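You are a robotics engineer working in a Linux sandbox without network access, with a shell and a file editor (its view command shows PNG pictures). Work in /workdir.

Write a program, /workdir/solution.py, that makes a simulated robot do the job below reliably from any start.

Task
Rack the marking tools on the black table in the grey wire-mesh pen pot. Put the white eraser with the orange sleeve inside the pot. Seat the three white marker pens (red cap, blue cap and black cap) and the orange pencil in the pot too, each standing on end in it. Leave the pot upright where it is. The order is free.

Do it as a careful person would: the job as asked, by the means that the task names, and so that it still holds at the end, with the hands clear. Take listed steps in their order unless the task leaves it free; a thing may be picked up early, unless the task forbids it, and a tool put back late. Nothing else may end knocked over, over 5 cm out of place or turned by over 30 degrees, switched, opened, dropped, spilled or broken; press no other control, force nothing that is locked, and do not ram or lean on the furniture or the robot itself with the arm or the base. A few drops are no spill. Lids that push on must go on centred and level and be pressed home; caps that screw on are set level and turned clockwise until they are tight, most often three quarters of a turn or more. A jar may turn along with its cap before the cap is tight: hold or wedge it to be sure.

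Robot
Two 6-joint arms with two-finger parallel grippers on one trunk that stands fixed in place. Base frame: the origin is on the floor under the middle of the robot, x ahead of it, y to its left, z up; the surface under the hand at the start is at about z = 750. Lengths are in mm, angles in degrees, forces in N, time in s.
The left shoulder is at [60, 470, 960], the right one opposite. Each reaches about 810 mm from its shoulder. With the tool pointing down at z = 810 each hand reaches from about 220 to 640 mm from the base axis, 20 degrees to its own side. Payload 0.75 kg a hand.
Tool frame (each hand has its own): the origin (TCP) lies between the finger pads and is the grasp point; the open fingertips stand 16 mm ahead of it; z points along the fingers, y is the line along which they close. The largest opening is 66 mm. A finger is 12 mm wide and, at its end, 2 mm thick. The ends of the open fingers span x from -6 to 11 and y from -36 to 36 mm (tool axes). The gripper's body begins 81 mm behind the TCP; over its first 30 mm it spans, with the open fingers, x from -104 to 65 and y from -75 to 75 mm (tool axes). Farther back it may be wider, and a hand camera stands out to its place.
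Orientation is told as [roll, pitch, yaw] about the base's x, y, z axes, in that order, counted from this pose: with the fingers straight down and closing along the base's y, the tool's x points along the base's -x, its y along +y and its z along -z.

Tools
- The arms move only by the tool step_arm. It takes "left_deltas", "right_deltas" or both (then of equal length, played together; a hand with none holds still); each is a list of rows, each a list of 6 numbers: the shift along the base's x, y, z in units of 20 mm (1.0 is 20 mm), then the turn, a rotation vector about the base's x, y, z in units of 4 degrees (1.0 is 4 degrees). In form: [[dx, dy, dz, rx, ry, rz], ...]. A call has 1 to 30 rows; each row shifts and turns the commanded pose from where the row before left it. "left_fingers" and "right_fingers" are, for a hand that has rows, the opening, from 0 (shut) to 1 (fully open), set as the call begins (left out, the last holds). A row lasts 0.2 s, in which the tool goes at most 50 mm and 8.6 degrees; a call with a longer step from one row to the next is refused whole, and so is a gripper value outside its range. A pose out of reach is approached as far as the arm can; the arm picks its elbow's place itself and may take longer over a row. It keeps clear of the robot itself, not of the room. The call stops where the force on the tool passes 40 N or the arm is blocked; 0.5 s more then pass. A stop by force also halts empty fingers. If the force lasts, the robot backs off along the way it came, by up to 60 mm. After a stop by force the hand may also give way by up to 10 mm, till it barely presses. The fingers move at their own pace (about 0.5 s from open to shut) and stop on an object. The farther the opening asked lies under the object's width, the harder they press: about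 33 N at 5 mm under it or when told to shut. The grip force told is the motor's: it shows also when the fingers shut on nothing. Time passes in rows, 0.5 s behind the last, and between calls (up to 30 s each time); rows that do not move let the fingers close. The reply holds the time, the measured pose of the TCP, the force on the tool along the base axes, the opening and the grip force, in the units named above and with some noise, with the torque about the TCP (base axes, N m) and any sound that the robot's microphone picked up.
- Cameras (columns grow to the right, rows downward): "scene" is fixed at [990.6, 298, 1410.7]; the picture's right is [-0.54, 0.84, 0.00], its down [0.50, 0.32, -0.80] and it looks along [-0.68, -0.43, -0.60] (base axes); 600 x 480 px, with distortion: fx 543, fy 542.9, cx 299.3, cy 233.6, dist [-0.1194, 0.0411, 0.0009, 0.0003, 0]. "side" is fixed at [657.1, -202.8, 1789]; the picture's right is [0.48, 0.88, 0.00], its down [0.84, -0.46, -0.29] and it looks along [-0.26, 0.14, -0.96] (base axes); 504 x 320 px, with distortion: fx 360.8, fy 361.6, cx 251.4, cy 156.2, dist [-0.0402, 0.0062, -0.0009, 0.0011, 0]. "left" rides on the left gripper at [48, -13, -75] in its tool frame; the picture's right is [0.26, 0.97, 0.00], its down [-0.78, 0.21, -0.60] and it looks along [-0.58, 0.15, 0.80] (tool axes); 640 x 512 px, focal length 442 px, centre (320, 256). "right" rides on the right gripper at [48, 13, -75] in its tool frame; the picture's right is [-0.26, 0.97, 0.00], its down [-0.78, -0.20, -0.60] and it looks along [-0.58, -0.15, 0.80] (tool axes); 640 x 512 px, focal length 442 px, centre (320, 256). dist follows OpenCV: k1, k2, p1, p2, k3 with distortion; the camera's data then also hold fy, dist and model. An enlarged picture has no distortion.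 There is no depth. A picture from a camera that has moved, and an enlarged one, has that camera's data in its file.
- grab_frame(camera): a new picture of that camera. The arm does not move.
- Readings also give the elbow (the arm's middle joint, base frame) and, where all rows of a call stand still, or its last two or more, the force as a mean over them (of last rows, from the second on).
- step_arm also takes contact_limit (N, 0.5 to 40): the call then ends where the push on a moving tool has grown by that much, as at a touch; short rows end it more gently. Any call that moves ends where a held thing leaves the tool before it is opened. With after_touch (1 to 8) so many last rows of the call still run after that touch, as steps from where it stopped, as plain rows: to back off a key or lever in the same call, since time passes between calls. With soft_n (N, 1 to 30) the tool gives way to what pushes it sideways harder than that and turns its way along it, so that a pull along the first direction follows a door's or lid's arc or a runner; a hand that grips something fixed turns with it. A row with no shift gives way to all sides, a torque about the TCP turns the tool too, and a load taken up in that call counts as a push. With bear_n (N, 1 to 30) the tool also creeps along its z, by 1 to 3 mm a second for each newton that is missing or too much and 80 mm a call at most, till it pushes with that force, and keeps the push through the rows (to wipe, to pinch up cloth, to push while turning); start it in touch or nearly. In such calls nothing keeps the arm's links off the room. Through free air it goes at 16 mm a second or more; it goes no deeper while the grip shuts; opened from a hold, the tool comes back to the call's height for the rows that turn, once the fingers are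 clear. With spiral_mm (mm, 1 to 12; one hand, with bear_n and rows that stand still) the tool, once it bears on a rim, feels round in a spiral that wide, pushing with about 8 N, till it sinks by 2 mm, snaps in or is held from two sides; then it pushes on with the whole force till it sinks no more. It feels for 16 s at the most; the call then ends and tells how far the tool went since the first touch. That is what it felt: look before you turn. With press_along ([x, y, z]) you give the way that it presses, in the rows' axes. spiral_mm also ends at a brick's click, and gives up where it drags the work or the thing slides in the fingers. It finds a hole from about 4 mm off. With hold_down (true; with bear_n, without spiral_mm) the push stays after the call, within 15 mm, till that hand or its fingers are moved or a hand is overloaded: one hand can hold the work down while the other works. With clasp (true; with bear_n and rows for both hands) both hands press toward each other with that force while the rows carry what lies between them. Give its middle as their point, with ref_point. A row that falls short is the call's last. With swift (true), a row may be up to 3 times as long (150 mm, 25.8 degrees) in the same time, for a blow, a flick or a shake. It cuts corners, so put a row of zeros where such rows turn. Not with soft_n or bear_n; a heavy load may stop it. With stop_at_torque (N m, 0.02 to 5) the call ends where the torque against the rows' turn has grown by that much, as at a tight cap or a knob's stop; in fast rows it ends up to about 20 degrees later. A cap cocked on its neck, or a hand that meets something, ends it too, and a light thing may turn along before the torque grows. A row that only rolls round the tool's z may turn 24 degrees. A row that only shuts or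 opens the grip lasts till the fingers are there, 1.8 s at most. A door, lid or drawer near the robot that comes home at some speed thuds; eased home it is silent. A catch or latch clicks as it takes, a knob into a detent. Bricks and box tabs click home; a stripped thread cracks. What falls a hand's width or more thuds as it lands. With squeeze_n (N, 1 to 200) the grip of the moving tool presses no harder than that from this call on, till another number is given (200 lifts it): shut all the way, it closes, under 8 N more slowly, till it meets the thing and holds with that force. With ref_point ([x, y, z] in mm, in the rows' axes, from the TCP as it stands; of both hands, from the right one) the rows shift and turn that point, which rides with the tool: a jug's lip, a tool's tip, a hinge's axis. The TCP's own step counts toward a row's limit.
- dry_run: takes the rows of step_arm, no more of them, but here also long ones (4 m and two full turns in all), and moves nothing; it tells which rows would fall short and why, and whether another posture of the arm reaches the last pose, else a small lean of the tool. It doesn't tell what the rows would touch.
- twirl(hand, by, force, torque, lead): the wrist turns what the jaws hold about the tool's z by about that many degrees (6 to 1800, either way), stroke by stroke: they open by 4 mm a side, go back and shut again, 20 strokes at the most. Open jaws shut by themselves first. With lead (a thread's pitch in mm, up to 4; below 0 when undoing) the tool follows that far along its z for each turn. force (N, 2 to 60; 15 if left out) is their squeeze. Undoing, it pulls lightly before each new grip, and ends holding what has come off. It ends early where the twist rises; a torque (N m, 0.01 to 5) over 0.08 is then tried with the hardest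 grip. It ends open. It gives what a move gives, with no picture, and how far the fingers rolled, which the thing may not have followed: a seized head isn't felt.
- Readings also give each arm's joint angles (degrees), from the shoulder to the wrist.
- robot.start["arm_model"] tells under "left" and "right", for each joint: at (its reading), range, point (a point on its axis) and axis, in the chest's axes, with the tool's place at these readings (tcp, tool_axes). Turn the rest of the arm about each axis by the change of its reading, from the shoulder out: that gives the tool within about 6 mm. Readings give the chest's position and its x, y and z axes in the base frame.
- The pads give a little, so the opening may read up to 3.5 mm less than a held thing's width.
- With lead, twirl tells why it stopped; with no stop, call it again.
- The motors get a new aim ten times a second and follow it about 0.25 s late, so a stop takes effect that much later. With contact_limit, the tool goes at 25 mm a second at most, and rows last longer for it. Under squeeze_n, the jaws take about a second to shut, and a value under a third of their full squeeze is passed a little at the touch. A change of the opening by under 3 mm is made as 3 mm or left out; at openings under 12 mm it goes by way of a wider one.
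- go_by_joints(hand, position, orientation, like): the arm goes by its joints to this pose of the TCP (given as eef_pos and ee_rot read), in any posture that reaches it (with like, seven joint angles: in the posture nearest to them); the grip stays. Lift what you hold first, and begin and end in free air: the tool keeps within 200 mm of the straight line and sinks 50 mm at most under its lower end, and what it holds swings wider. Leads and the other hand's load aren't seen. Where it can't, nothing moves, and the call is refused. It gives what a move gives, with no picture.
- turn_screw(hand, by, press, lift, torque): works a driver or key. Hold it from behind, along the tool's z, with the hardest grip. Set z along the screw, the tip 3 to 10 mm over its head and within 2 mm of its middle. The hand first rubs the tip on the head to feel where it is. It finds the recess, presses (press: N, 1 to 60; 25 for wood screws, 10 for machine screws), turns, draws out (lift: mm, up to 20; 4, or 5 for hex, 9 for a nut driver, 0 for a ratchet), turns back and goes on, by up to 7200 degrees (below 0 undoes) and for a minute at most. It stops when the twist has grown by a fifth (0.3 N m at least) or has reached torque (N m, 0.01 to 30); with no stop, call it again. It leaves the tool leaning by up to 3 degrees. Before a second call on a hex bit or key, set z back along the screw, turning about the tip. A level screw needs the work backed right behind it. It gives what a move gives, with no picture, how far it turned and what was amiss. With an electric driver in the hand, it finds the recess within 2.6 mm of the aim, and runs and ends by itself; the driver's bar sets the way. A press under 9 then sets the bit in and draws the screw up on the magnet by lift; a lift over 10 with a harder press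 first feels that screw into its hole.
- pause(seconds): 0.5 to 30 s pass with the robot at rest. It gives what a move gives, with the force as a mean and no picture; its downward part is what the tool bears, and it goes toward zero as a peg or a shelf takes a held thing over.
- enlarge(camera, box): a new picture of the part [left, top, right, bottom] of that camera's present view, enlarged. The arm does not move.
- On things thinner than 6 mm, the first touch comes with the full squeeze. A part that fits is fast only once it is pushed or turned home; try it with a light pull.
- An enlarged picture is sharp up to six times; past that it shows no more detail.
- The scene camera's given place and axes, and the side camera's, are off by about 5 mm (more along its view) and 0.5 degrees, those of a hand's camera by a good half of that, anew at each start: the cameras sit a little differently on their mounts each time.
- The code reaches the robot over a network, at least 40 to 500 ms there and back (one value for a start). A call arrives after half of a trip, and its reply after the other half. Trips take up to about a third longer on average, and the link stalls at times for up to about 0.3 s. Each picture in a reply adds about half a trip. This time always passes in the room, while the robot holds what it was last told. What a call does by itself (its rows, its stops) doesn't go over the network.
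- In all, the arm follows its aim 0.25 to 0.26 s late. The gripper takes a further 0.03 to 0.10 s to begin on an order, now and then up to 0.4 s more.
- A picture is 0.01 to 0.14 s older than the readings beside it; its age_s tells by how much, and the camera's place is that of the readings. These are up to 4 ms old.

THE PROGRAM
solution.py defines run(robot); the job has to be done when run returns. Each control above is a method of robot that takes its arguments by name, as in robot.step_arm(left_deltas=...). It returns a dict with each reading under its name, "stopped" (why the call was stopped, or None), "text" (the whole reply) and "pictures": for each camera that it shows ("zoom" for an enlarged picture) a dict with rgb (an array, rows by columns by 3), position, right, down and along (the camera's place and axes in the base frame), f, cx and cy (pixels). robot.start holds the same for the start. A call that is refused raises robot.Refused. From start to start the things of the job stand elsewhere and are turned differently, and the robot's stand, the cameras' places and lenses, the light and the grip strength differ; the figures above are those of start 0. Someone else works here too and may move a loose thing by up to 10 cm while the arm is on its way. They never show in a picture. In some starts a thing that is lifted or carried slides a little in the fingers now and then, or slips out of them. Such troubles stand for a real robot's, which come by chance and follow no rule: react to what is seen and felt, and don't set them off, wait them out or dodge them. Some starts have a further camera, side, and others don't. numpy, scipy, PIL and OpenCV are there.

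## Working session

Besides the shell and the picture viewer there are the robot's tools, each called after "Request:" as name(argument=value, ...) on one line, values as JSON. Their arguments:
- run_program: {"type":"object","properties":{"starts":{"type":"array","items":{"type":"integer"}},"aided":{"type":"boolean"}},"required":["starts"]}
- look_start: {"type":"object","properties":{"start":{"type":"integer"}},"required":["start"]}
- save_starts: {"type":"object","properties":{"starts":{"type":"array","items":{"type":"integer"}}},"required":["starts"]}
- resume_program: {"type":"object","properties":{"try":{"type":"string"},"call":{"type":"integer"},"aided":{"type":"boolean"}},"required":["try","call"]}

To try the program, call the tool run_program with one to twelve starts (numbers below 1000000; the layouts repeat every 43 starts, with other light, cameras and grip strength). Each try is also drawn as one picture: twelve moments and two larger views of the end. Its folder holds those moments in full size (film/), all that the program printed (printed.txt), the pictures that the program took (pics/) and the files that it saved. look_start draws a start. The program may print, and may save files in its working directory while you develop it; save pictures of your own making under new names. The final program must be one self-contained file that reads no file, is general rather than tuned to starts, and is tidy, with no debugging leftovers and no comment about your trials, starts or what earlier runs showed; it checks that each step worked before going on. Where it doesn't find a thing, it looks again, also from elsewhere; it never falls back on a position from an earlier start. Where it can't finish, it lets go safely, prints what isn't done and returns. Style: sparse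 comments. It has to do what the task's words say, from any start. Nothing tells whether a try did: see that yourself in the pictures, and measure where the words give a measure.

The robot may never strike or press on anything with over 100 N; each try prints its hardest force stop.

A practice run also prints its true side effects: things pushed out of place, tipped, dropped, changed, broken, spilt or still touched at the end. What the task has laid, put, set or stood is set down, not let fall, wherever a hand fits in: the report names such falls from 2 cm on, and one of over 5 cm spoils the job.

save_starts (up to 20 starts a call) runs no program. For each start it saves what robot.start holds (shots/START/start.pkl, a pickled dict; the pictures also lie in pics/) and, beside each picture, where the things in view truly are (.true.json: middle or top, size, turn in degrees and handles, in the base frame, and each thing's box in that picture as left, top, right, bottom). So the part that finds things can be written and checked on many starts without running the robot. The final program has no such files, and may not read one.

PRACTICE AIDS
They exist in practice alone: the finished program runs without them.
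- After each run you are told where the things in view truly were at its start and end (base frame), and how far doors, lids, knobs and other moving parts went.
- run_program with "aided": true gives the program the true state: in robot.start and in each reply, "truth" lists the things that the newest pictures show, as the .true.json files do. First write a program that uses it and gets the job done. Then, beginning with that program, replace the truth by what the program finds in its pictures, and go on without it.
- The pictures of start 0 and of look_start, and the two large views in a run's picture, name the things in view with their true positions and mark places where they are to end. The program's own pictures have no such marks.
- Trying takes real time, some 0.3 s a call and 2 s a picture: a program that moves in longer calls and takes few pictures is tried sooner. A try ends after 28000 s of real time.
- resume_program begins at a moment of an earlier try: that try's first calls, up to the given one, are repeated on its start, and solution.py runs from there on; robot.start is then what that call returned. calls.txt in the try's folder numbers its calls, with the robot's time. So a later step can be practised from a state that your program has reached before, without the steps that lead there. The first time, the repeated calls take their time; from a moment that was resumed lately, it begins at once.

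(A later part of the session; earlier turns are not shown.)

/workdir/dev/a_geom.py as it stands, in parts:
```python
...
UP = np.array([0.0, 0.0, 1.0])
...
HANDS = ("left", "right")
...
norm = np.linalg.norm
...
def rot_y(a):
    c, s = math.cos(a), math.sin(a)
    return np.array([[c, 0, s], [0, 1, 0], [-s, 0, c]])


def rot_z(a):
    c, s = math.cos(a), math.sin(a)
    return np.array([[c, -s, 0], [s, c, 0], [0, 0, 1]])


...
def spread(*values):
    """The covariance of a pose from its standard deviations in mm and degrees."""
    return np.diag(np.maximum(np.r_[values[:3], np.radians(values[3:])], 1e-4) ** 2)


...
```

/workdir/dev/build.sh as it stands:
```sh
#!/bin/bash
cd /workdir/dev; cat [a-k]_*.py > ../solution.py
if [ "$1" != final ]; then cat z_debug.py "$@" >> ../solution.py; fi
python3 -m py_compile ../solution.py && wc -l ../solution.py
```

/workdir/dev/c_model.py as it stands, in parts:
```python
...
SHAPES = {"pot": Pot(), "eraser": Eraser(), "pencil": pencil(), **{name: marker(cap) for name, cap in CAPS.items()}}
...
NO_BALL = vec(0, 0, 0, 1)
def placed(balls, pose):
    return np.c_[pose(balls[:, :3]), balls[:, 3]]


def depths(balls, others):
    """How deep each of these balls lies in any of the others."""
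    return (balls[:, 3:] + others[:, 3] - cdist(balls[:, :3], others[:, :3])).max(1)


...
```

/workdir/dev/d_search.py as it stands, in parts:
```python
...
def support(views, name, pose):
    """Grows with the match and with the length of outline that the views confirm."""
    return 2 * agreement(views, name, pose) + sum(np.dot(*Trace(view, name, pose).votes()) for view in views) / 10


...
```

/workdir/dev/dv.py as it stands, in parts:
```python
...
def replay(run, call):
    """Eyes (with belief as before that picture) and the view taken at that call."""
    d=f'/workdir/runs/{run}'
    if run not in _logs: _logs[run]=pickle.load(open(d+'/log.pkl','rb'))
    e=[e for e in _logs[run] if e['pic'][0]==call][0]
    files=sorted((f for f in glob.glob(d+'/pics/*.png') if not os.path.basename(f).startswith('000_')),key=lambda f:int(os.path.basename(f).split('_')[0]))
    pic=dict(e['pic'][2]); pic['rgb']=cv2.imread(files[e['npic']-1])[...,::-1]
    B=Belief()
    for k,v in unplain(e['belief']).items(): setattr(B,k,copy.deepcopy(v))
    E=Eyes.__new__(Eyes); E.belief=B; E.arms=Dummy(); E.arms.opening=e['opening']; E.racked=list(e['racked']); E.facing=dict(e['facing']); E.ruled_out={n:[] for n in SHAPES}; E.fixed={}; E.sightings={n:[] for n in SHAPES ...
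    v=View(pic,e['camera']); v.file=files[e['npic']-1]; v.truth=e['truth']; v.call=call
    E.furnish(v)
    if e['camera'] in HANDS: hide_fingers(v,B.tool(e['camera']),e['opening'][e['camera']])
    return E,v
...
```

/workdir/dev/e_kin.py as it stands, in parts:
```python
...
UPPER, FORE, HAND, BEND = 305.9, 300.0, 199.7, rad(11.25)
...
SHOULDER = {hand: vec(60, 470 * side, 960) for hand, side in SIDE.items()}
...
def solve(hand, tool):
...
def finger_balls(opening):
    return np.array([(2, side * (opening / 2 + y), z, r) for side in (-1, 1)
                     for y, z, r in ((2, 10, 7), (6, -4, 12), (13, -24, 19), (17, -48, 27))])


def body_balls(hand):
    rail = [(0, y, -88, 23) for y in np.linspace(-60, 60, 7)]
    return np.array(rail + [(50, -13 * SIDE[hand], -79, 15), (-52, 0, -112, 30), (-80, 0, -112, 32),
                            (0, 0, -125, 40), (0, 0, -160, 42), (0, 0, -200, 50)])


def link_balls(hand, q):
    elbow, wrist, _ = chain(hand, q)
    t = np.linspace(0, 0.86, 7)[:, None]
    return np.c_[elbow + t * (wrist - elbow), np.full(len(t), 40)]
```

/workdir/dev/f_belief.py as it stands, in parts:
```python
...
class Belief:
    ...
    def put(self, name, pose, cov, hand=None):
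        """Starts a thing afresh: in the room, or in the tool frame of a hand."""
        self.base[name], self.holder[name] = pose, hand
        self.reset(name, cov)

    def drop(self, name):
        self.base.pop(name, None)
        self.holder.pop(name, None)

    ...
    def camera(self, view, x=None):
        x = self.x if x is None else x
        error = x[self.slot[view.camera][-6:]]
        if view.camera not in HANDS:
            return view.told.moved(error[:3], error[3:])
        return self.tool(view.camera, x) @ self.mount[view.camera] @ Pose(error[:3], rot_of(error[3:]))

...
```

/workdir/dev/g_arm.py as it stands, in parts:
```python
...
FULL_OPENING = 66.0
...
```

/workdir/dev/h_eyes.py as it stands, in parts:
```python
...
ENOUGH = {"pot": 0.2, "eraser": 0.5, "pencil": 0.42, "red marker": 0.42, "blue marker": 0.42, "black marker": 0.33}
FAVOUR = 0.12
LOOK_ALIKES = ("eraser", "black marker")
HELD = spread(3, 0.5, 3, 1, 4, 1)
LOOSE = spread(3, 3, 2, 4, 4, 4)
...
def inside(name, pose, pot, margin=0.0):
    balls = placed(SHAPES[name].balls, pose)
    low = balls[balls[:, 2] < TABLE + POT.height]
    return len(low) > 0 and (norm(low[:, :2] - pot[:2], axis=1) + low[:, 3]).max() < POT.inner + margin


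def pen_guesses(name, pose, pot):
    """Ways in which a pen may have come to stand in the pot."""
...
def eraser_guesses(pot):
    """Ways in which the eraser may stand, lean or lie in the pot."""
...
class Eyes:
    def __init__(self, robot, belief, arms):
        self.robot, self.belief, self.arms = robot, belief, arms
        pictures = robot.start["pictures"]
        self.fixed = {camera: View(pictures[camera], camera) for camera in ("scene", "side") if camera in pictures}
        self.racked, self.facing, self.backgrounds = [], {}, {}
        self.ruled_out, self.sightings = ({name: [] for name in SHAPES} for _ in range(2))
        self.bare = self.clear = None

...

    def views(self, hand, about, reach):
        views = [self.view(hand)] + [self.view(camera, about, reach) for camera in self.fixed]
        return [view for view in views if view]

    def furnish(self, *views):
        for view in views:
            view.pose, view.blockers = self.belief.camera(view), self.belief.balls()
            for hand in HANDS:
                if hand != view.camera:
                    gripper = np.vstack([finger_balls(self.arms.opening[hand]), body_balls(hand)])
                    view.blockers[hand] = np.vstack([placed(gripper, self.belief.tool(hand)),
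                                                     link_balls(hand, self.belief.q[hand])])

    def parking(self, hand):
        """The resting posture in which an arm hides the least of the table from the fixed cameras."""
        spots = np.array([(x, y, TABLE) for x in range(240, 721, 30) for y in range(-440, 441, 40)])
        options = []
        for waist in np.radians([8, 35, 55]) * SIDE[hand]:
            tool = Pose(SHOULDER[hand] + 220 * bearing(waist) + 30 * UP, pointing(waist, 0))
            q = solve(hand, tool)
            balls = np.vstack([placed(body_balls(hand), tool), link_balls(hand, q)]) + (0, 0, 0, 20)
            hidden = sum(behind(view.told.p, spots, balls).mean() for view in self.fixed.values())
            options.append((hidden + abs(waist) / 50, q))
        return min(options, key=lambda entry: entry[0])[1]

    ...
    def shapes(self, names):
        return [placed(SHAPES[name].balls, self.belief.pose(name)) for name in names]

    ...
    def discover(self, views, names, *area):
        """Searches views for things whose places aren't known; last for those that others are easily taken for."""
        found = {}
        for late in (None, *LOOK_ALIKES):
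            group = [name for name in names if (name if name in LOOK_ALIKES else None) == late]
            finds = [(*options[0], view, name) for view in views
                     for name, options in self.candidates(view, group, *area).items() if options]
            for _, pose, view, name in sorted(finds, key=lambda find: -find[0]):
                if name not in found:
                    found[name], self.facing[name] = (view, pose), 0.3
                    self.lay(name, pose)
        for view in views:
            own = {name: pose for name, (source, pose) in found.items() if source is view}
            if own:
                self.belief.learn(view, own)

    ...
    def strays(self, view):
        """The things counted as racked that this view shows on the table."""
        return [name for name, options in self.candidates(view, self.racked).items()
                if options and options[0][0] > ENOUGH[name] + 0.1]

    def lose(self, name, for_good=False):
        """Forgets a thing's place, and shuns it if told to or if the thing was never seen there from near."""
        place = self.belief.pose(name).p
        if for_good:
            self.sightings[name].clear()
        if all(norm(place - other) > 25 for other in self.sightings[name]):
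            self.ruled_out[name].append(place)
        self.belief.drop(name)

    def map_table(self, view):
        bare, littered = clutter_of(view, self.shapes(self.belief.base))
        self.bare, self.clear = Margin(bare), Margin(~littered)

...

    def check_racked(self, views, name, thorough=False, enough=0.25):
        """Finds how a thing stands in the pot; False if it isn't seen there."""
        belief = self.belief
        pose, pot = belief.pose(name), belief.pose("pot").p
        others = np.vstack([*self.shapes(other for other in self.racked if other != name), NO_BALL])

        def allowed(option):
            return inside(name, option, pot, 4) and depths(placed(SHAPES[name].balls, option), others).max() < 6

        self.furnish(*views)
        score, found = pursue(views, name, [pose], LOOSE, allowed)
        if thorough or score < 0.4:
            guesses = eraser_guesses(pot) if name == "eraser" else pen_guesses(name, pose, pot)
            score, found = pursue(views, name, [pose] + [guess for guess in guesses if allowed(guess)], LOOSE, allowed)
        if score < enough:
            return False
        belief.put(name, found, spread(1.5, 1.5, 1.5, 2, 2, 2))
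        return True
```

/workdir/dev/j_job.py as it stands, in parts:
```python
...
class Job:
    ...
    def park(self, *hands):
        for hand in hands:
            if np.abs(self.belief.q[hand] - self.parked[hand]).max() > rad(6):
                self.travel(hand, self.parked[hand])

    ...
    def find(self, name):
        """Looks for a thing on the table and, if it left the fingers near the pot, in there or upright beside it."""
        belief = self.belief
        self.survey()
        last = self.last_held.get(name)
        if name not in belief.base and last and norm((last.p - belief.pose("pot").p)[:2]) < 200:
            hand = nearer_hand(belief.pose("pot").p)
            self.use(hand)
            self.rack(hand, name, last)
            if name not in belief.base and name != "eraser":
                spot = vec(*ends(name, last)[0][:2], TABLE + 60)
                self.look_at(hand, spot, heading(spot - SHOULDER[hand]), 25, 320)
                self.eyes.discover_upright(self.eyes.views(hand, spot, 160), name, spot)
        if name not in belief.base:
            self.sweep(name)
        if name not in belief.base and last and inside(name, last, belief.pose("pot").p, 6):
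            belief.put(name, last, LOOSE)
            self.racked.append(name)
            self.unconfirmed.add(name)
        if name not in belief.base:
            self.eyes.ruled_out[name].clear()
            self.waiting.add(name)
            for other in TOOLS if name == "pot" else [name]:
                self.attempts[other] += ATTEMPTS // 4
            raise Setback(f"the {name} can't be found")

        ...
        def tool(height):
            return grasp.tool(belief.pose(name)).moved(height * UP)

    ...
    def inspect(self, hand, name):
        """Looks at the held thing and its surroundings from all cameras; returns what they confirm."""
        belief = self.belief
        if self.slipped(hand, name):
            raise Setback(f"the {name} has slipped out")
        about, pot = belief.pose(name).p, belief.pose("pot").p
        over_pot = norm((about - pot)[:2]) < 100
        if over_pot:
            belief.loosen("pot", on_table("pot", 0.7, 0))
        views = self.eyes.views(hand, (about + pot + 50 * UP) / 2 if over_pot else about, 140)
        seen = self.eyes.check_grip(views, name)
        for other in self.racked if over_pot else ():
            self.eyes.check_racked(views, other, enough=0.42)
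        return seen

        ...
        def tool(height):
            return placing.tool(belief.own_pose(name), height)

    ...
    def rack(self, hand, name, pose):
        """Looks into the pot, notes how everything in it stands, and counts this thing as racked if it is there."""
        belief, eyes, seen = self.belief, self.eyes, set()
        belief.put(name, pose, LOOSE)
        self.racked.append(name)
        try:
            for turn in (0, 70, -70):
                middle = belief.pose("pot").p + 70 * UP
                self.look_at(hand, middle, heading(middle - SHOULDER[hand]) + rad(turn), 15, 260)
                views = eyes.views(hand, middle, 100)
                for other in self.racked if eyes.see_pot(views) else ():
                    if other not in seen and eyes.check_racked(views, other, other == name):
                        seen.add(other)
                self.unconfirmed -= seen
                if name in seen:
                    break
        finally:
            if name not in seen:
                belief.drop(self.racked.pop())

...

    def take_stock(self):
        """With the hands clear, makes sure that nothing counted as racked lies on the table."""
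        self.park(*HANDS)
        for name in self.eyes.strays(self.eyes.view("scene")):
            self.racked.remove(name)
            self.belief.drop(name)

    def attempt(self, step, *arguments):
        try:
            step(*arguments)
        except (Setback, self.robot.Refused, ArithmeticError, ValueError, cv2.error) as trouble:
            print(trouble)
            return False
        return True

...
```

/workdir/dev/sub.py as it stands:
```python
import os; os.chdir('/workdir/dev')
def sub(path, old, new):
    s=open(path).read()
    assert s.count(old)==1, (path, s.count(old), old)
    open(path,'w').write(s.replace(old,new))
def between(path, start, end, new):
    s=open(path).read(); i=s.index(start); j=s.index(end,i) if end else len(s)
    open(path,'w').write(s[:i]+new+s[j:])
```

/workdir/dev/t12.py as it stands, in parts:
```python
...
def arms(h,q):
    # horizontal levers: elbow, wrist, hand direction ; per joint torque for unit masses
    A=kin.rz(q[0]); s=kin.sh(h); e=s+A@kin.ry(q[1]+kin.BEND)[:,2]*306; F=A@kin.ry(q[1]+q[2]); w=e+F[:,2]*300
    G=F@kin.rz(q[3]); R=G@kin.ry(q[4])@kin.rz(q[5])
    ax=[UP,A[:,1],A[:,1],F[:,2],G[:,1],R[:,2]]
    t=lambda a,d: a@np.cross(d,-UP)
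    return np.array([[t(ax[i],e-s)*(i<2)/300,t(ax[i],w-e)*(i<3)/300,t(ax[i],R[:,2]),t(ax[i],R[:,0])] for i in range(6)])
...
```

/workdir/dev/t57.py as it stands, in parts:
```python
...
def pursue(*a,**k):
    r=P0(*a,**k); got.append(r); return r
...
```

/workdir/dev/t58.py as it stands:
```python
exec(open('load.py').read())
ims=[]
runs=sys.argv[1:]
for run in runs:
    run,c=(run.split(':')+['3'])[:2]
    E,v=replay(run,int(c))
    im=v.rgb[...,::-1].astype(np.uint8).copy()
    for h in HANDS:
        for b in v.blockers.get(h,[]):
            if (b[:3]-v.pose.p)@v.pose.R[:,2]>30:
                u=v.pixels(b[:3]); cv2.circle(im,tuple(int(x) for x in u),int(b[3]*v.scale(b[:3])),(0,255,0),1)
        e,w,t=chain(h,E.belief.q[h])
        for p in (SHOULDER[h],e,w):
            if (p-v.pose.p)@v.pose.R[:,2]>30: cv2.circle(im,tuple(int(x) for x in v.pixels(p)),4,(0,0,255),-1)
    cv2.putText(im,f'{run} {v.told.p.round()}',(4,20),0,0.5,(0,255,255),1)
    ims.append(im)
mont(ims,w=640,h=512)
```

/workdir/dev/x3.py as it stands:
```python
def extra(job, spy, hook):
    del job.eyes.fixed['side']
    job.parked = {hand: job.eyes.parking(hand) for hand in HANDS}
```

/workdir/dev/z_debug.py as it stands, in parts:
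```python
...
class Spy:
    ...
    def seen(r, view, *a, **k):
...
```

View /tmp/a.jpg

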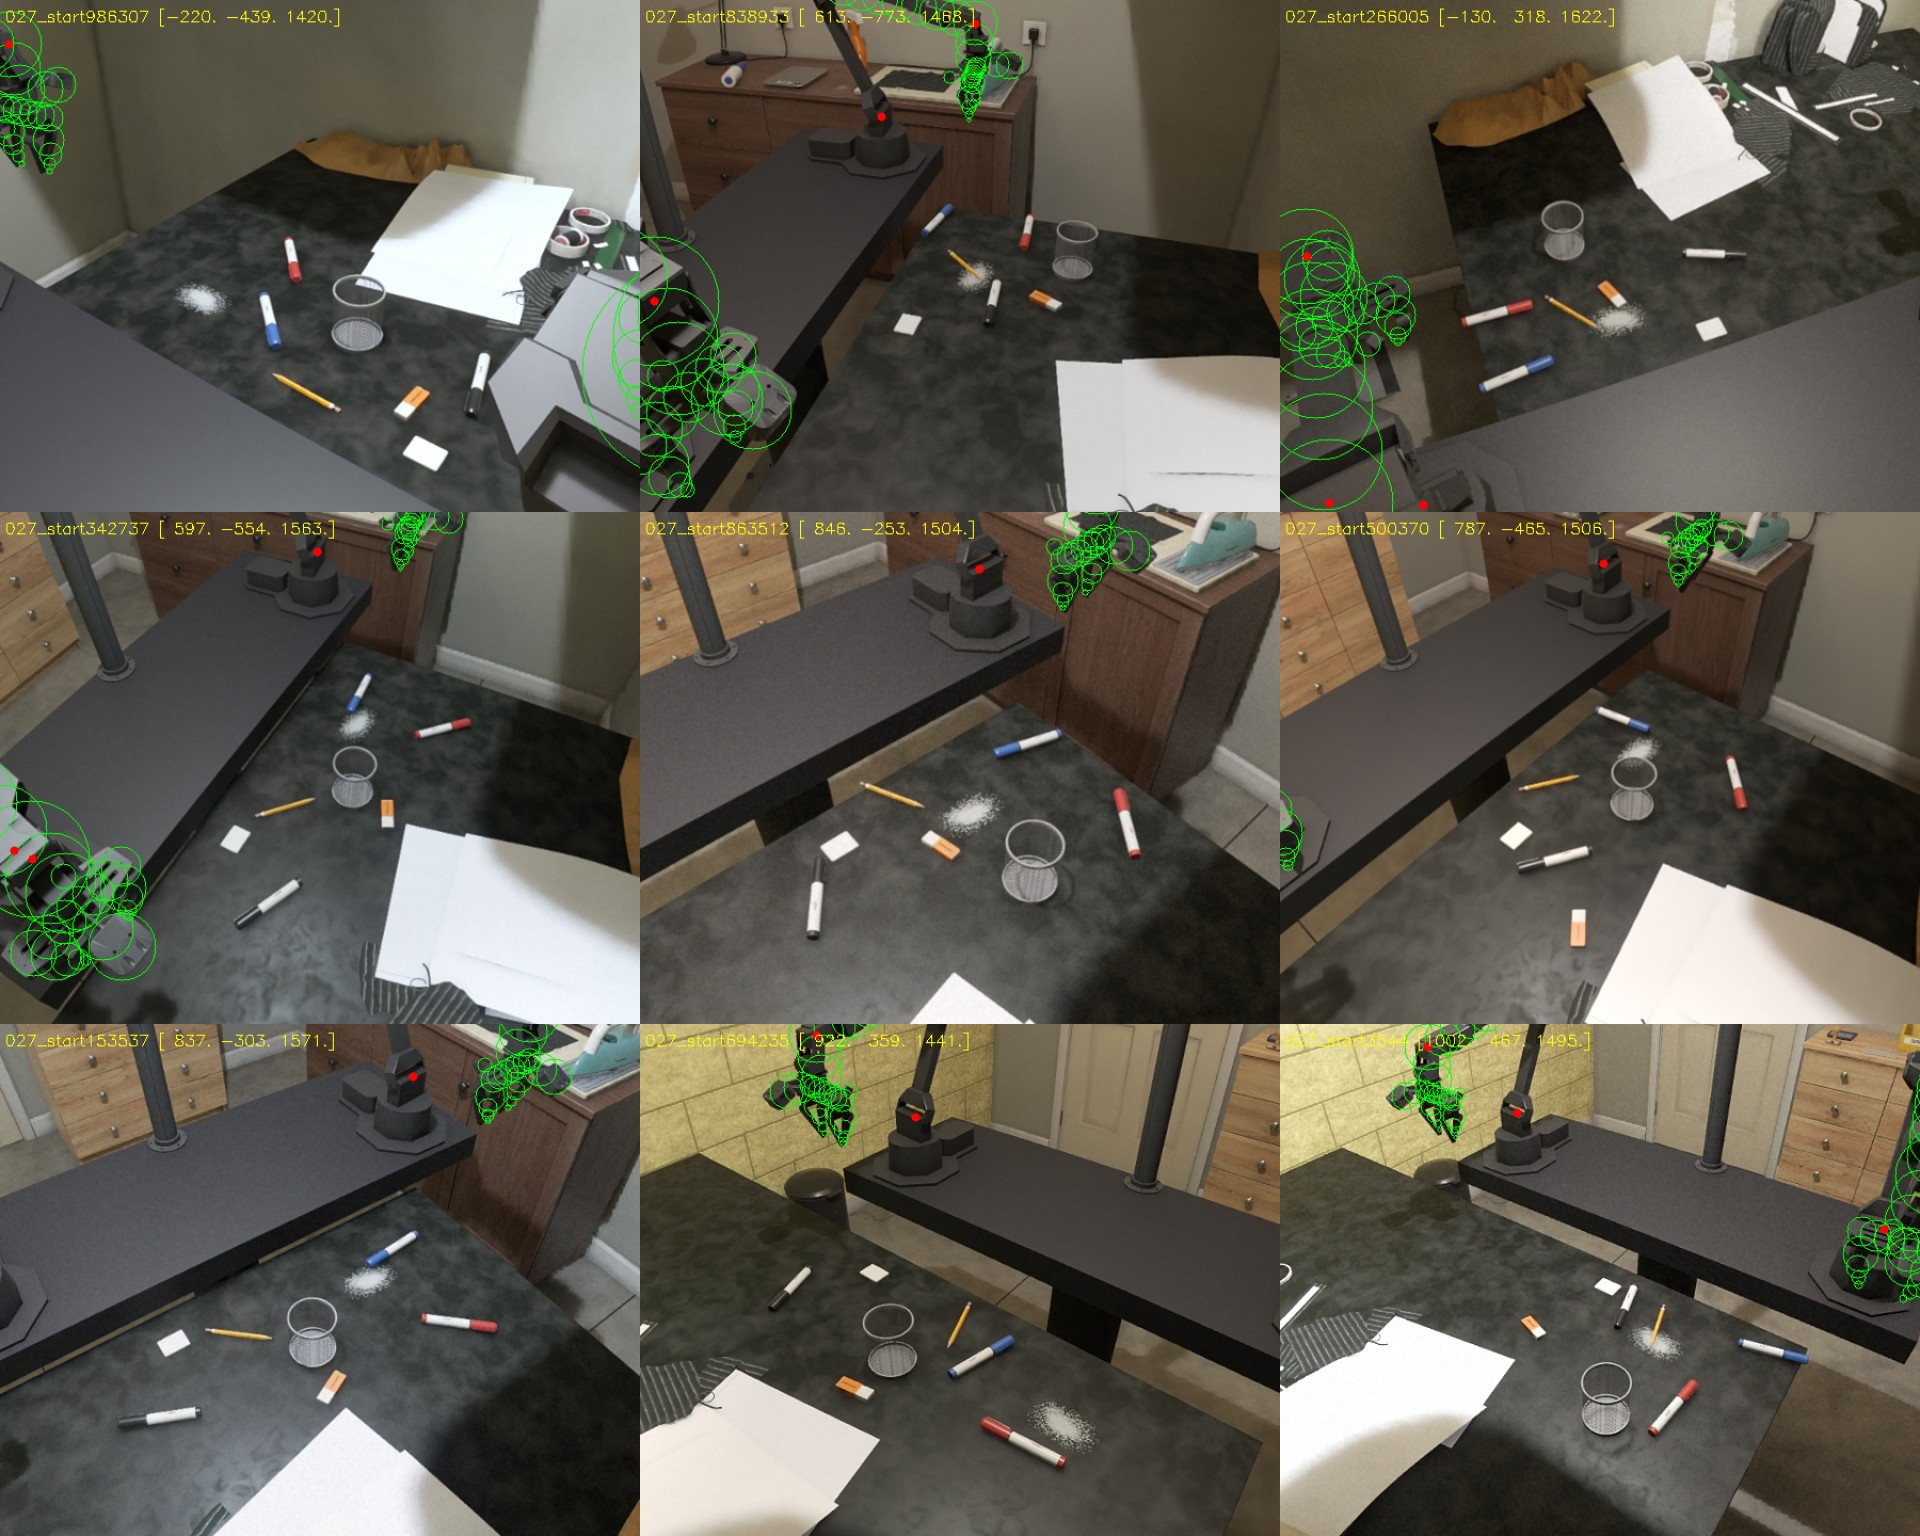

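```bash
cd /workdir/dev; python3 - <<'EOF'
from sub import *
sub('e_kin.py','''    return np.c_[elbow + t * (wrist - elbow), np.full(len(t), 40)]
''','''    return np.c_[elbow + t * (wrist - elbow), np.full(len(t), 40)]


def arm_balls(hand, q, tool, opening):
    """The whole arm, as it stands in the cameras' way."""
    upper = SHOULDER[hand] + np.linspace(0, UPPER, 9)[:, None] * (rot_z(q[0]) @ rot_y(q[1])[:, 2])
    gripper = placed(np.vstack([finger_balls(opening), body_balls(hand)]), tool)
    return np.vstack([np.c_[upper, np.full(len(upper), 48)], link_balls(hand, q), gripper])
''')
between('h_eyes.py','''    def furnish(self, *views):''','''    def parking(''','''    def furnish(self, *views):
        belief = self.belief
        for view in views:
            view.pose, view.blockers = belief.camera(view), belief.balls()
            for hand in HANDS:
                if hand != view.camera:
                    view.blockers[hand] = arm_balls(hand, belief.q[hand], belief.tool(hand), self.arms.opening[hand])

''')
sub('h_eyes.py','''            q = solve(hand, tool)
            balls = np.vstack([placed(body_balls(hand), tool), link_balls(hand, q)]) + (0, 0, 0, 20)
''','''            q = solve(hand, tool)
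            balls = arm_balls(hand, q, tool, FULL_OPENING) + (0, 0, 0, 20)
''')
between('h_eyes.py','''    def check_racked(''',None,'''    def check_racked(self, views, name, afresh=False):
        """Finds how a thing stands in the pot and returns how well it is seen there; it seldom moves once seen."""
        belief = self.belief
        pose, pot = belief.pose(name), belief.pose("pot").p
        others = np.vstack([*self.shapes(other for other in self.racked if other != name), NO_BALL])

        def allowed(option):
            return inside(name, option, pot, 4) and depths(placed(SHAPES[name].balls, option), others).max() < 6

        self.furnish(*views)
        score, found = pursue(views, name, [pose], LOOSE, allowed)
        if afresh or score < 0.4:
            guesses = eraser_guesses(pot) if name == "eraser" else pen_guesses(name, pose, pot)
            elsewhere = pursue(views, name, [pose, *filter(allowed, guesses)], LOOSE, allowed)
            if afresh or support(views, name, elsewhere[1]) > support(views, name, found) + 2.3:
                score, found = elsewhere
        if score > SEEN_IN_POT:
            belief.put(name, found, spread(1.5, 1.5, 1.5, 2, 2, 2))
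        return score
''')
sub('h_eyes.py','FAVOUR = 0.12\n','FAVOUR, SEEN_IN_POT = 0.12, 0.25\n')
sub('j_job.py','self.eyes.check_racked(views, other, enough=0.42)','self.eyes.check_racked(views, other)')
sub('j_job.py','''                    if other not in seen and eyes.check_racked(views, other, other == name):
''','''                    afresh = other == name or other in self.unconfirmed
                    if other not in seen and eyes.check_racked(views, other, afresh) > SEEN_IN_POT:
''')
between('j_job.py','''    def take_stock(''','''    def attempt(''','''    def take_stock(self):
        """With the hands clear, makes sure that nothing counted as racked lies on the table."""
        belief, eyes = self.belief, self.eyes
        self.park(*HANDS)
        for name in eyes.strays(eyes.view("scene")):
            if eyes.check_racked(eyes.views(belief.pose("pot").p + 70 * UP, 100), name) < 0.45:
                self.racked.remove(name)
                belief.drop(name)

''')
sub('h_eyes.py','''    def views(self, hand, about, reach):
        views = [self.view(hand)] + [self.view(camera, about, reach) for camera in self.fixed]
''','''    def views(self, about, reach, *hands):
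        views = [self.view(hand) for hand in hands] + [self.view(camera, about, reach) for camera in self.fixed]
''')
sub('j_job.py','self.eyes.views(hand, spot, 160)','self.eyes.views(spot, 160, hand)')
sub('j_job.py','self.eyes.views(hand, (about + pot + 50 * UP) / 2 if over_pot else about, 140)','self.eyes.views((about + pot + 50 * UP) / 2 if over_pot else about, 140, hand)')
sub('j_job.py','eyes.views(hand, middle, 100)','eyes.views(middle, 100, hand)')
# rule out the place of discovery too
sub('h_eyes.py','self.racked, self.facing, self.backgrounds = [], {}, {}','self.racked, self.facing, self.backgrounds, self.discovered = [], {}, {}, {}')
sub('h_eyes.py','''                    found[name], self.facing[name] = (view, pose), 0.3
''','''                    found[name], self.facing[name], self.discovered[name] = (view, pose), 0.3, pose.p
''')
between('h_eyes.py','''    def lose(''','''    def map_table(''','''    def lose(self, name, for_good=False):
        """Forgets a thing's place, and shuns it if told to or if the thing was never seen there from near."""
        if for_good:
            self.sightings[name].clear()
        last = self.belief.pose(name).p
        for place in (last, self.discovered.pop(name, last)):
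            if all(norm(place - other) > 25 for other in self.sightings[name]):
                self.ruled_out[name].append(place)
        self.belief.drop(name)

''')
sub('dv.py','E.backgrounds={}','E.backgrounds={}; E.discovered={}')
EOF
grep -n "views(" j_job.py h_eyes.py | cut -c1-140; python3 t58.py 027_start986307 027_start986307:266 027_start266005 027_start838933 027_start694235 027_start3544
```

```text
j_job.py:116:                self.eyes.discover_upright(self.eyes.views(spot, 160, hand), name, spot)
j_job.py:211:        views = self.eyes.views((about + pot + 50 * UP) / 2 if over_pot else about, 140, hand)
j_job.py:307:                views = eyes.views(middle, 100, hand)
j_job.py:378:            if eyes.check_racked(eyes.views(belief.pose("pot").p + 70 * UP, 100), name) < 0.45:
h_eyes.py:105:    def views(self, about, reach, *hands):
```

View /tmp/a.jpg

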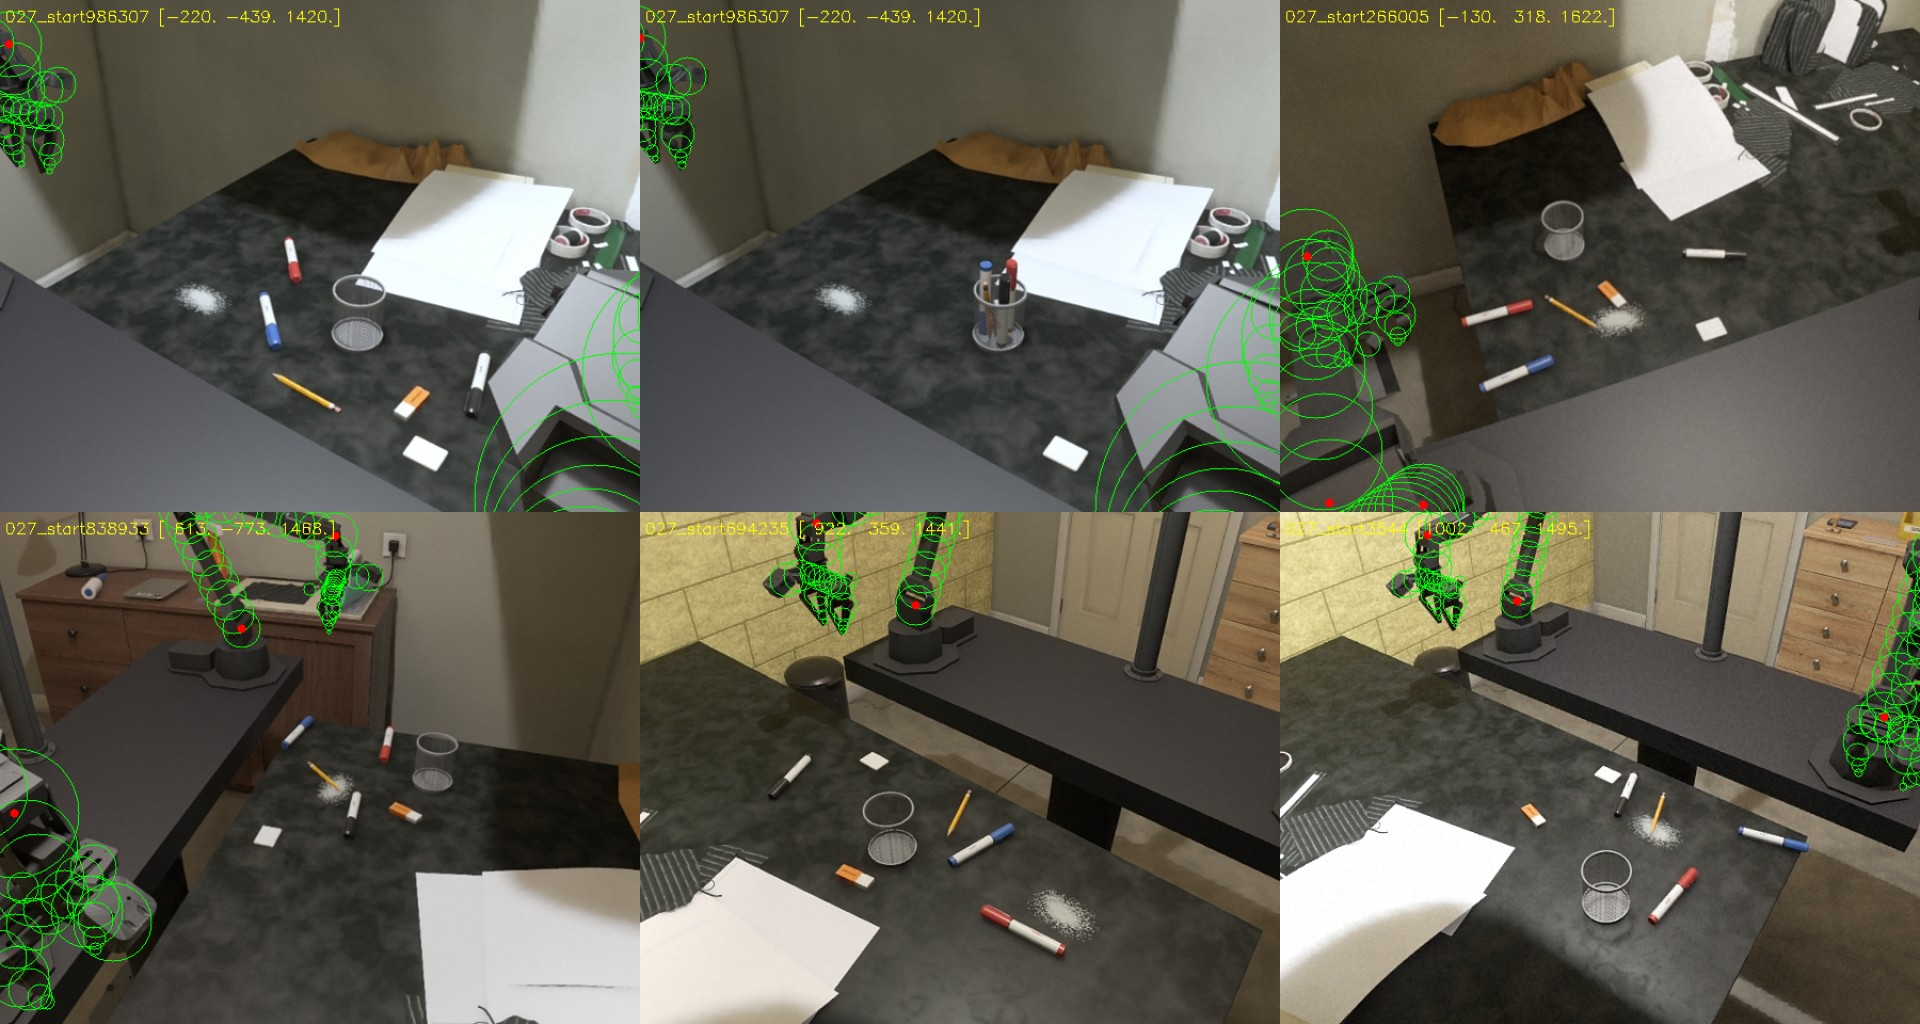

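```bash
cd /workdir/dev; python3 - <<'EOF'
from sub import *
sub('e_kin.py','np.c_[upper, np.full(len(upper), 48)]','np.c_[upper, np.linspace(35, 65, 9)]')
EOF
./build.sh x3.py
```

```text
2356 ../solution.py
```

Request:
run_program(starts=[986307,525937,893462,30728,877006,522299,182067,831932,853864,201519,532958,877288], aided=true)

```text
start 986307: the program ran to its end; ended at 609 s after 289 calls; force stops 0; side effects: none; picture: runs/028_start986307/film.png
truly, at the start (base frame, mm): eraser middle [367.0, -205.0, 756.0], turned 175.0 degrees; pen pot middle [450.0, -61.0, 799.0], turned -90.0 degrees; marker pen middle [563.0, 156.0, 759.0], turned -137.0 degrees; marker pen middle [395.0, 78.0, 759.0], turned -133.0 degrees; marker pen middle [457.0, -268.0, 759.0], turned -167.0 degrees; orange pencil middle [301.0, -63.0, 753.0], turned 88.0 degrees; white tailor's chalk middle [300.0, -261.0, 753.0], turned -90.0 degrees; narrow cloth offcut middle [665.0, -279.0, 751.0], its own corners [[594.0, -225.0, 751.0], [649.0, -328.0, 752.0], [732.0, -299.0, 750.0], [734.0, -245.0, 762.0]], 100% lying open; curl of ravelled yarn middle [702.0, -253.0, 755.0], its own corners [[703.0, -241.0, 753.0], [689.0, -254.0, 751.0], [698.0, -264.0, 755.0], [720.0, -256.0, 760.0]], 100% lying open; frayed cloth sliver middle [709.0, -232.0, 756.0], its own corners [[696.0, -220.0, 751.0], [716.0, -250.0, 762.0], [718.0, -245.0, 761.0], [705.0, -221.0, 753.0]], 100% lying open; small card sheet middle [707.0, -105.0, 750.0], its own corners [[575.0, 20.0, 750.0], [634.0, -271.0, 750.0], [840.0, -229.0, 751.0], [780.0, 62.0, 750.0]], 100% lying open
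truly, at the end (base frame, mm): eraser middle [457.0, -60.0, 785.0], turned 119.0 degrees; pen pot middle [452.0, -62.0, 799.0], turned -91.0 degrees; marker pen middle [474.0, -75.0, 821.0], turned -26.0 degrees; marker pen middle [452.0, -38.0, 821.0], turned -94.0 degrees; marker pen middle [433.0, -74.0, 821.0], turned -26.0 degrees; orange pencil middle [429.0, -49.0, 817.0], turned -33.0 degrees; white tailor's chalk middle [300.0, -261.0, 753.0], turned -90.0 degrees
the black marker isn't where it was | cpu 122 calls 289 pictures 89 attempts {'eraser': 2, 'pencil': 1, 'red

start 525937: the program ran to its end; ended at 646 s after 328 calls; force stops 0; side effects: none; picture: runs/028_start525937/film.png
truly, at the start (base frame, mm): eraser middle [384.0, 100.0, 756.0], turned 107.0 degrees; pen pot middle [442.0, 229.0, 799.0], turned -52.0 degrees; marker pen middle [559.0, 375.0, 759.0], turned 29.0 degrees; marker pen middle [312.0, 354.0, 759.0], turned -42.0 degrees; marker pen middle [510.0, -37.0, 759.0], turned -112.0 degrees; orange pencil middle [302.0, 207.0, 753.0], turned 117.0 degrees; narrow cloth offcut middle [665.0, -329.0, 751.0], its own corners [[595.0, -275.0, 751.0], [649.0, -378.0, 752.0], [732.0, -349.0, 750.0], [734.0, -295.0, 762.0]], 100% lying open; curl of ravelled yarn middle [702.0, -303.0, 755.0], its own corners [[703.0, -291.0, 753.0], [689.0, -304.0, 751.0], [698.0, -314.0, 755.0], [720.0, -305.0, 760.0]], 100% lying open
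truly, at the end (base frame, mm): eraser middle [447.0, 231.0, 785.0], turned 127.0 degrees; pen pot middle [442.0, 229.0, 799.0], turned -52.0 degrees; marker pen middle [460.0, 213.0, 821.0], turned -123.0 degrees; marker pen middle [438.0, 202.0, 821.0], turned -150.0 degrees; marker pen middle [422.0, 238.0, 821.0], turned -126.0 degrees; orange pencil middle [439.0, 255.0, 817.0], turned -89.0 degrees
the blue marker isn't where it was | cpu 94 calls 328 pictures 95 attempts {'eraser': 2, 'pencil': 1, 'red

start 893462: the program ran to its end; ended at 531 s after 283 calls; force stops 0; side effects: none; picture: runs/028_start893462/film.png
truly, at the start (base frame, mm): eraser middle [519.0, -26.0, 756.0], turned 153.0 degrees; pen pot middle [464.0, 238.0, 799.0], turned 82.0 degrees; marker pen middle [610.0, 368.0, 759.0], turned 95.0 degrees; marker pen middle [265.0, 354.0, 759.0], turned -58.0 degrees; marker pen middle [460.0, 62.0, 759.0], turned -162.0 degrees; orange pencil middle [336.0, 195.0, 753.0], turned -140.0 degrees; white tailor's chalk middle [300.0, 5.0, 753.0], turned -90.0 degrees
truly, at the end (base frame, mm): eraser middle [478.0, 247.0, 785.0], turned 73.0 degrees; pen pot middle [464.0, 238.0, 799.0], turned 82.0 degrees; marker pen middle [482.0, 224.0, 821.0], turned -116.0 degrees; marker pen middle [460.0, 216.0, 821.0], turned 22.0 degrees; marker pen middle [453.0, 255.0, 821.0], turned -117.0 degrees; orange pencil middle [440.0, 236.0, 817.0], turned 177.0 degrees
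cpu 108 calls 283 pictures 93 attempts {'eraser': 2, 'pencil': 1, 'red

start 30728: the program ran to its end; ended at 536 s after 276 calls; force stops 0; side effects: none; picture: runs/028_start30728/film.png
truly, at the start (base frame, mm): eraser middle [532.0, -206.0, 756.0], turned 94.0 degrees; pen pot middle [500.0, -78.0, 799.0], turned -90.0 degrees; marker pen middle [556.0, 125.0, 759.0], turned -73.0 degrees; marker pen middle [421.0, 152.0, 759.0], turned 62.0 degrees; marker pen middle [532.0, -315.0, 759.0], turned -41.0 degrees; orange pencil middle [373.0, -144.0, 753.0], turned 62.0 degrees; white tailor's chalk middle [350.0, -278.0, 753.0], turned -90.0 degrees
truly, at the end (base frame, mm): eraser middle [502.0, -74.0, 785.0], turned 121.0 degrees; pen pot middle [499.0, -78.0, 799.0], turned -89.0 degrees; marker pen middle [524.0, -86.0, 821.0], turned -75.0 degrees; marker pen middle [483.0, -57.0, 821.0], turned -71.0 degrees; marker pen middle [500.0, -99.0, 821.0], turned -4.0 degrees; orange pencil middle [471.0, -83.0, 817.0], turned 0.0 degrees; white tailor's chalk middle [350.0, -278.0, 753.0], turned -90.0 degrees
the eraser isn't where it was | cpu 84 calls 276 pictures 84 attempts {'eraser': 3, 'pencil': 1, 'red

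start 877006: the program ran to its end; ended at 530 s after 263 calls; force stops 0; side effects: none; picture: runs/028_start877006/film.png
truly, at the start (base frame, mm): eraser middle [593.0, -215.0, 756.0], turned 79.0 degrees; pen pot middle [500.0, -104.0, 799.0], turned -90.0 degrees; marker pen middle [555.0, 139.0, 759.0], turned 109.0 degrees; marker pen middle [479.0, 81.0, 759.0], turned -106.0 degrees; marker pen middle [438.0, -372.0, 759.0], turned 56.0 degrees; orange pencil middle [388.0, -142.0, 753.0], turned 106.0 degrees; white tailor's chalk middle [350.0, -304.0, 753.0], turned -90.0 degrees
truly, at the end (base frame, mm): eraser middle [505.0, -99.0, 785.0], turned 120.0 degrees; pen pot middle [500.0, -104.0, 799.0], turned -90.0 degrees; marker pen middle [487.0, -86.0, 821.0], turned -27.0 degrees; marker pen middle [524.0, -114.0, 821.0], turned 59.0 degrees; marker pen middle [497.0, -126.0, 821.0], turned 104.0 degrees; orange pencil middle [473.0, -105.0, 817.0], turned -8.0 degrees; white tailor's chalk middle [350.0, -304.0, 753.0], turned -90.0 degrees
the black marker isn't where it was | cpu 85 calls 263 pictures 82 attempts {'eraser': 2, 'pencil': 1, 'red

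start 522299: the program ran to its end; ended at 519 s after 266 calls; force stops 0; side effects: none; picture: runs/028_start522299/film.png
truly, at the start (base frame, mm): eraser middle [593.0, -215.0, 756.0], turned 79.0 degrees; pen pot middle [500.0, -104.0, 799.0], turned -90.0 degrees; marker pen middle [555.0, 139.0, 759.0], turned 109.0 degrees; marker pen middle [479.0, 81.0, 759.0], turned -106.0 degrees; marker pen middle [438.0, -372.0, 759.0], turned 56.0 degrees; orange pencil middle [388.0, -142.0, 753.0], turned 106.0 degrees; white tailor's chalk middle [350.0, -304.0, 753.0], turned -90.0 degrees
truly, at the end (base frame, mm): eraser middle [505.0, -98.0, 785.0], turned 117.0 degrees; pen pot middle [499.0, -104.0, 799.0], turned -90.0 degrees; marker pen middle [487.0, -84.0, 821.0], turned -26.0 degrees; marker pen middle [521.0, -112.0, 821.0], turned 63.0 degrees; marker pen middle [485.0, -118.0, 821.0], turned -2.0 degrees; orange pencil middle [504.0, -130.0, 817.0], turned 91.0 degrees; white tailor's chalk middle [350.0, -304.0, 753.0], turned -90.0 degrees
cpu 90 calls 266 pictures 80 attempts {'eraser': 2, 'pencil': 1, 'red

start 182067: the program ran to its end; ended at 630 s after 311 calls; force stops 0; side effects: none; picture: runs/028_start182067/film.png
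truly, at the start (base frame, mm): eraser middle [385.0, -333.0, 756.0], turned 95.0 degrees; pen pot middle [450.0, -180.0, 799.0], turned -90.0 degrees; marker pen middle [601.0, 50.0, 759.0], turned 59.0 degrees; marker pen middle [422.0, 70.0, 759.0], turned 166.0 degrees; marker pen middle [270.0, -428.0, 759.0], turned -90.0 degrees; orange pencil middle [325.0, -83.0, 753.0], turned 94.0 degrees; white tailor's chalk middle [300.0, -380.0, 753.0], turned -90.0 degrees; narrow cloth offcut middle [665.0, -379.0, 751.0], its own corners [[594.0, -325.0, 751.0], [649.0, -428.0, 752.0], [732.0, -399.0, 750.0], [734.0, -345.0, 762.0]], 100% lying open
truly, at the end (base frame, mm): eraser middle [449.0, -175.0, 785.0], turned 131.0 degrees; pen pot middle [450.0, -180.0, 799.0], turned -90.0 degrees; marker pen middle [471.0, -168.0, 821.0], turned -45.0 degrees; marker pen middle [469.0, -193.0, 821.0], turned 65.0 degrees; marker pen middle [433.0, -193.0, 821.0], turned -56.0 degrees; orange pencil middle [453.0, -206.0, 818.0], turned -87.0 degrees; white tailor's chalk middle [300.0, -380.0, 753.0], turned -90.0 degrees
[97] TEXT ['stopped in row 16 (right hand): the held thing left the to | the right arm stopped: stopped in row 16 (right hand): the held thing  | cpu 80 calls 311 pictures 90 attempts {'eraser': 2, 'pencil': 1, 'red

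start 831932: the program ran to its end; ended at 611 s after 293 calls; force stops 0; side effects: none; picture: runs/028_start831932/film.png
truly, at the start (base frame, mm): eraser middle [400.0, -343.0, 756.0], turned -52.0 degrees; pen pot middle [400.0, -121.0, 799.0], turned -90.0 degrees; marker pen middle [489.0, 81.0, 759.0], turned -16.0 degrees; marker pen middle [313.0, -57.0, 759.0], turned 79.0 degrees; marker pen middle [466.0, -363.0, 759.0], turned 88.0 degrees; orange pencil middle [221.0, -54.0, 753.0], turned 141.0 degrees; white tailor's chalk middle [250.0, -321.0, 753.0], turned -90.0 degrees; narrow cloth offcut middle [615.0, -329.0, 751.0], its own corners [[545.0, -275.0, 751.0], [599.0, -378.0, 752.0], [682.0, -349.0, 750.0], [684.0, -295.0, 762.0]], 100% lying open; curl of ravelled yarn middle [652.0, -303.0, 755.0], its own corners [[653.0, -291.0, 753.0], [639.0, -304.0, 751.0], [648.0, -314.0, 755.0], [670.0, -305.0, 760.0]], 100% lying open; frayed cloth sliver middle [659.0, -282.0, 756.0], its own corners [[646.0, -269.0, 751.0], [666.0, -300.0, 762.0], [668.0, -294.0, 761.0], [655.0, -271.0, 753.0]], 100% lying open
truly, at the end (base frame, mm): eraser middle [400.0, -116.0, 785.0], turned 122.0 degrees; pen pot middle [400.0, -121.0, 799.0], turned -90.0 degrees; marker pen middle [422.0, -114.0, 821.0], turned -92.0 degrees; marker pen middle [413.0, -137.0, 821.0], turned 69.0 degrees; marker pen middle [379.0, -118.0, 821.0], turned -49.0 degrees; orange pencil middle [394.0, -147.0, 817.0], turned 85.0 degrees; white tailor's chalk middle [250.0, -321.0, 753.0], turned -90.0 degrees
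[33] TEXT ['stopped in row 5 (right hand): the held thing left the too | the right arm stopped: stopped in row 5 (right hand): the held thing l | [168] TEXT ['stopped in row 4 (right hand): the held thing left the to | the right arm stopped: stopped in row 4 (right hand): the held thing l | cpu 87 calls 293 pictures 90 attempts {'eraser': 3, 'pencil': 1, 'red

start 853864: the program ran to its end; ended at 690 s after 349 calls; force stops 0; side effects: none; picture: runs/028_start853864/film.png
truly, at the start (base frame, mm): eraser middle [583.0, 157.0, 756.0], turned 41.0 degrees; pen pot middle [456.0, 128.0, 799.0], turned -123.0 degrees; marker pen middle [597.0, 320.0, 759.0], turned 161.0 degrees; marker pen middle [389.0, 291.0, 759.0], turned 161.0 degrees; marker pen middle [303.0, -92.0, 759.0], turned -7.0 degrees; orange pencil middle [307.0, 65.0, 753.0], turned -53.0 degrees; white tailor's chalk middle [300.0, -29.0, 753.0], turned -90.0 degrees
truly, at the end (base frame, mm): eraser middle [448.0, 122.0, 785.0], turned -5.0 degrees; pen pot middle [454.0, 130.0, 799.0], turned -122.0 degrees; marker pen middle [471.0, 114.0, 821.0], turned -118.0 degrees; marker pen middle [475.0, 139.0, 821.0], turned -101.0 degrees; marker pen middle [431.0, 136.0, 821.0], turned 34.0 degrees; orange pencil middle [440.0, 106.0, 817.0], turned -180.0 degrees
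[65] TEXT ['stopped in row 5 (left hand): the held thing left the tool | the left arm stopped: stopped in row 5 (left hand): the held thing lef | the blue marker isn't where it was | cpu 96 calls 349 pictures 105 attempts {'eraser': 4, 'pencil': 1, 'red

start 201519: the program ran to its end; ended at 563 s after 278 calls; force stops 0; side effects: none; picture: runs/028_start201519/film.png
truly, at the start (base frame, mm): eraser middle [593.0, -215.0, 756.0], turned 79.0 degrees; pen pot middle [500.0, -104.0, 799.0], turned -90.0 degrees; marker pen middle [555.0, 139.0, 759.0], turned 109.0 degrees; marker pen middle [479.0, 81.0, 759.0], turned -106.0 degrees; marker pen middle [438.0, -372.0, 759.0], turned 56.0 degrees; orange pencil middle [388.0, -142.0, 753.0], turned 106.0 degrees; white tailor's chalk middle [350.0, -304.0, 753.0], turned -90.0 degrees
truly, at the end (base frame, mm): eraser middle [505.0, -98.0, 785.0], turned 123.0 degrees; pen pot middle [500.0, -104.0, 799.0], turned -90.0 degrees; marker pen middle [490.0, -80.0, 821.0], turned -78.0 degrees; marker pen middle [522.0, -109.0, 821.0], turned -148.0 degrees; marker pen middle [493.0, -121.0, 821.0], turned -19.0 degrees; orange pencil middle [475.0, -92.0, 817.0], turned -31.0 degrees; white tailor's chalk middle [350.0, -304.0, 753.0], turned -90.0 degrees
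[151] TEXT ['stopped in row 6 (right hand): the held thing left the to | the right arm stopped: stopped in row 6 (right hand): the held thing l | cpu 84 calls 278 pictures 82 attempts {'eraser': 2, 'pencil': 1, 'red

start 532958: the program ran to its end; ended at 560 s after 256 calls; force stops 0; side effects: none; picture: runs/028_start532958/film.png
truly, at the start (base frame, mm): eraser middle [367.0, -205.0, 756.0], turned 175.0 degrees; pen pot middle [450.0, -61.0, 799.0], turned -90.0 degrees; marker pen middle [563.0, 156.0, 759.0], turned -137.0 degrees; marker pen middle [395.0, 78.0, 759.0], turned -133.0 degrees; marker pen middle [457.0, -268.0, 759.0], turned -167.0 degrees; orange pencil middle [301.0, -63.0, 753.0], turned 88.0 degrees; white tailor's chalk middle [300.0, -261.0, 753.0], turned -90.0 degrees
truly, at the end (base frame, mm): eraser middle [453.0, -56.0, 785.0], turned 113.0 degrees; pen pot middle [450.0, -61.0, 799.0], turned -90.0 degrees; marker pen middle [472.0, -66.0, 821.0], turned -86.0 degrees; marker pen middle [439.0, -41.0, 821.0], turned -92.0 degrees; marker pen middle [434.0, -75.0, 821.0], turned 0.0 degrees; orange pencil middle [453.0, -88.0, 817.0], turned 96.0 degrees; white tailor's chalk middle [300.0, -261.0, 753.0], turned -90.0 degrees
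cpu 79 calls 256 pictures 79 attempts {'eraser': 2, 'pencil': 1, 'red

start 877288: the program ran to its end; ended at 612 s after 311 calls; force stops 0; side effects: none; picture: runs/028_start877288/film.png
truly, at the start (base frame, mm): eraser middle [503.0, 48.0, 756.0], turned 143.0 degrees; pen pot middle [486.0, 239.0, 799.0], turned 14.0 degrees; marker pen middle [543.0, 408.0, 759.0], turned -88.0 degrees; marker pen middle [397.0, 365.0, 759.0], turned 147.0 degrees; marker pen middle [383.0, -48.0, 759.0], turned 88.0 degrees; orange pencil middle [267.0, 274.0, 753.0], turned -127.0 degrees; narrow cloth offcut middle [665.0, -279.0, 751.0], its own corners [[595.0, -225.0, 751.0], [649.0, -328.0, 752.0], [732.0, -299.0, 750.0], [734.0, -245.0, 762.0]], 100% lying open
truly, at the end (base frame, mm): eraser middle [486.0, 250.0, 785.0], turned 15.0 degrees; pen pot middle [485.0, 239.0, 799.0], turned 14.0 degrees; marker pen middle [507.0, 238.0, 821.0], turned -108.0 degrees; marker pen middle [489.0, 215.0, 821.0], turned 1.0 degrees; marker pen middle [461.0, 242.0, 821.0], turned -101.0 degrees; orange pencil middle [465.0, 221.0, 817.0], turned 31.0 degrees
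the red marker isn't where it was | cpu 84 calls 311 pictures 100 attempts {'eraser': 3, 'pencil': 1, 'red
```

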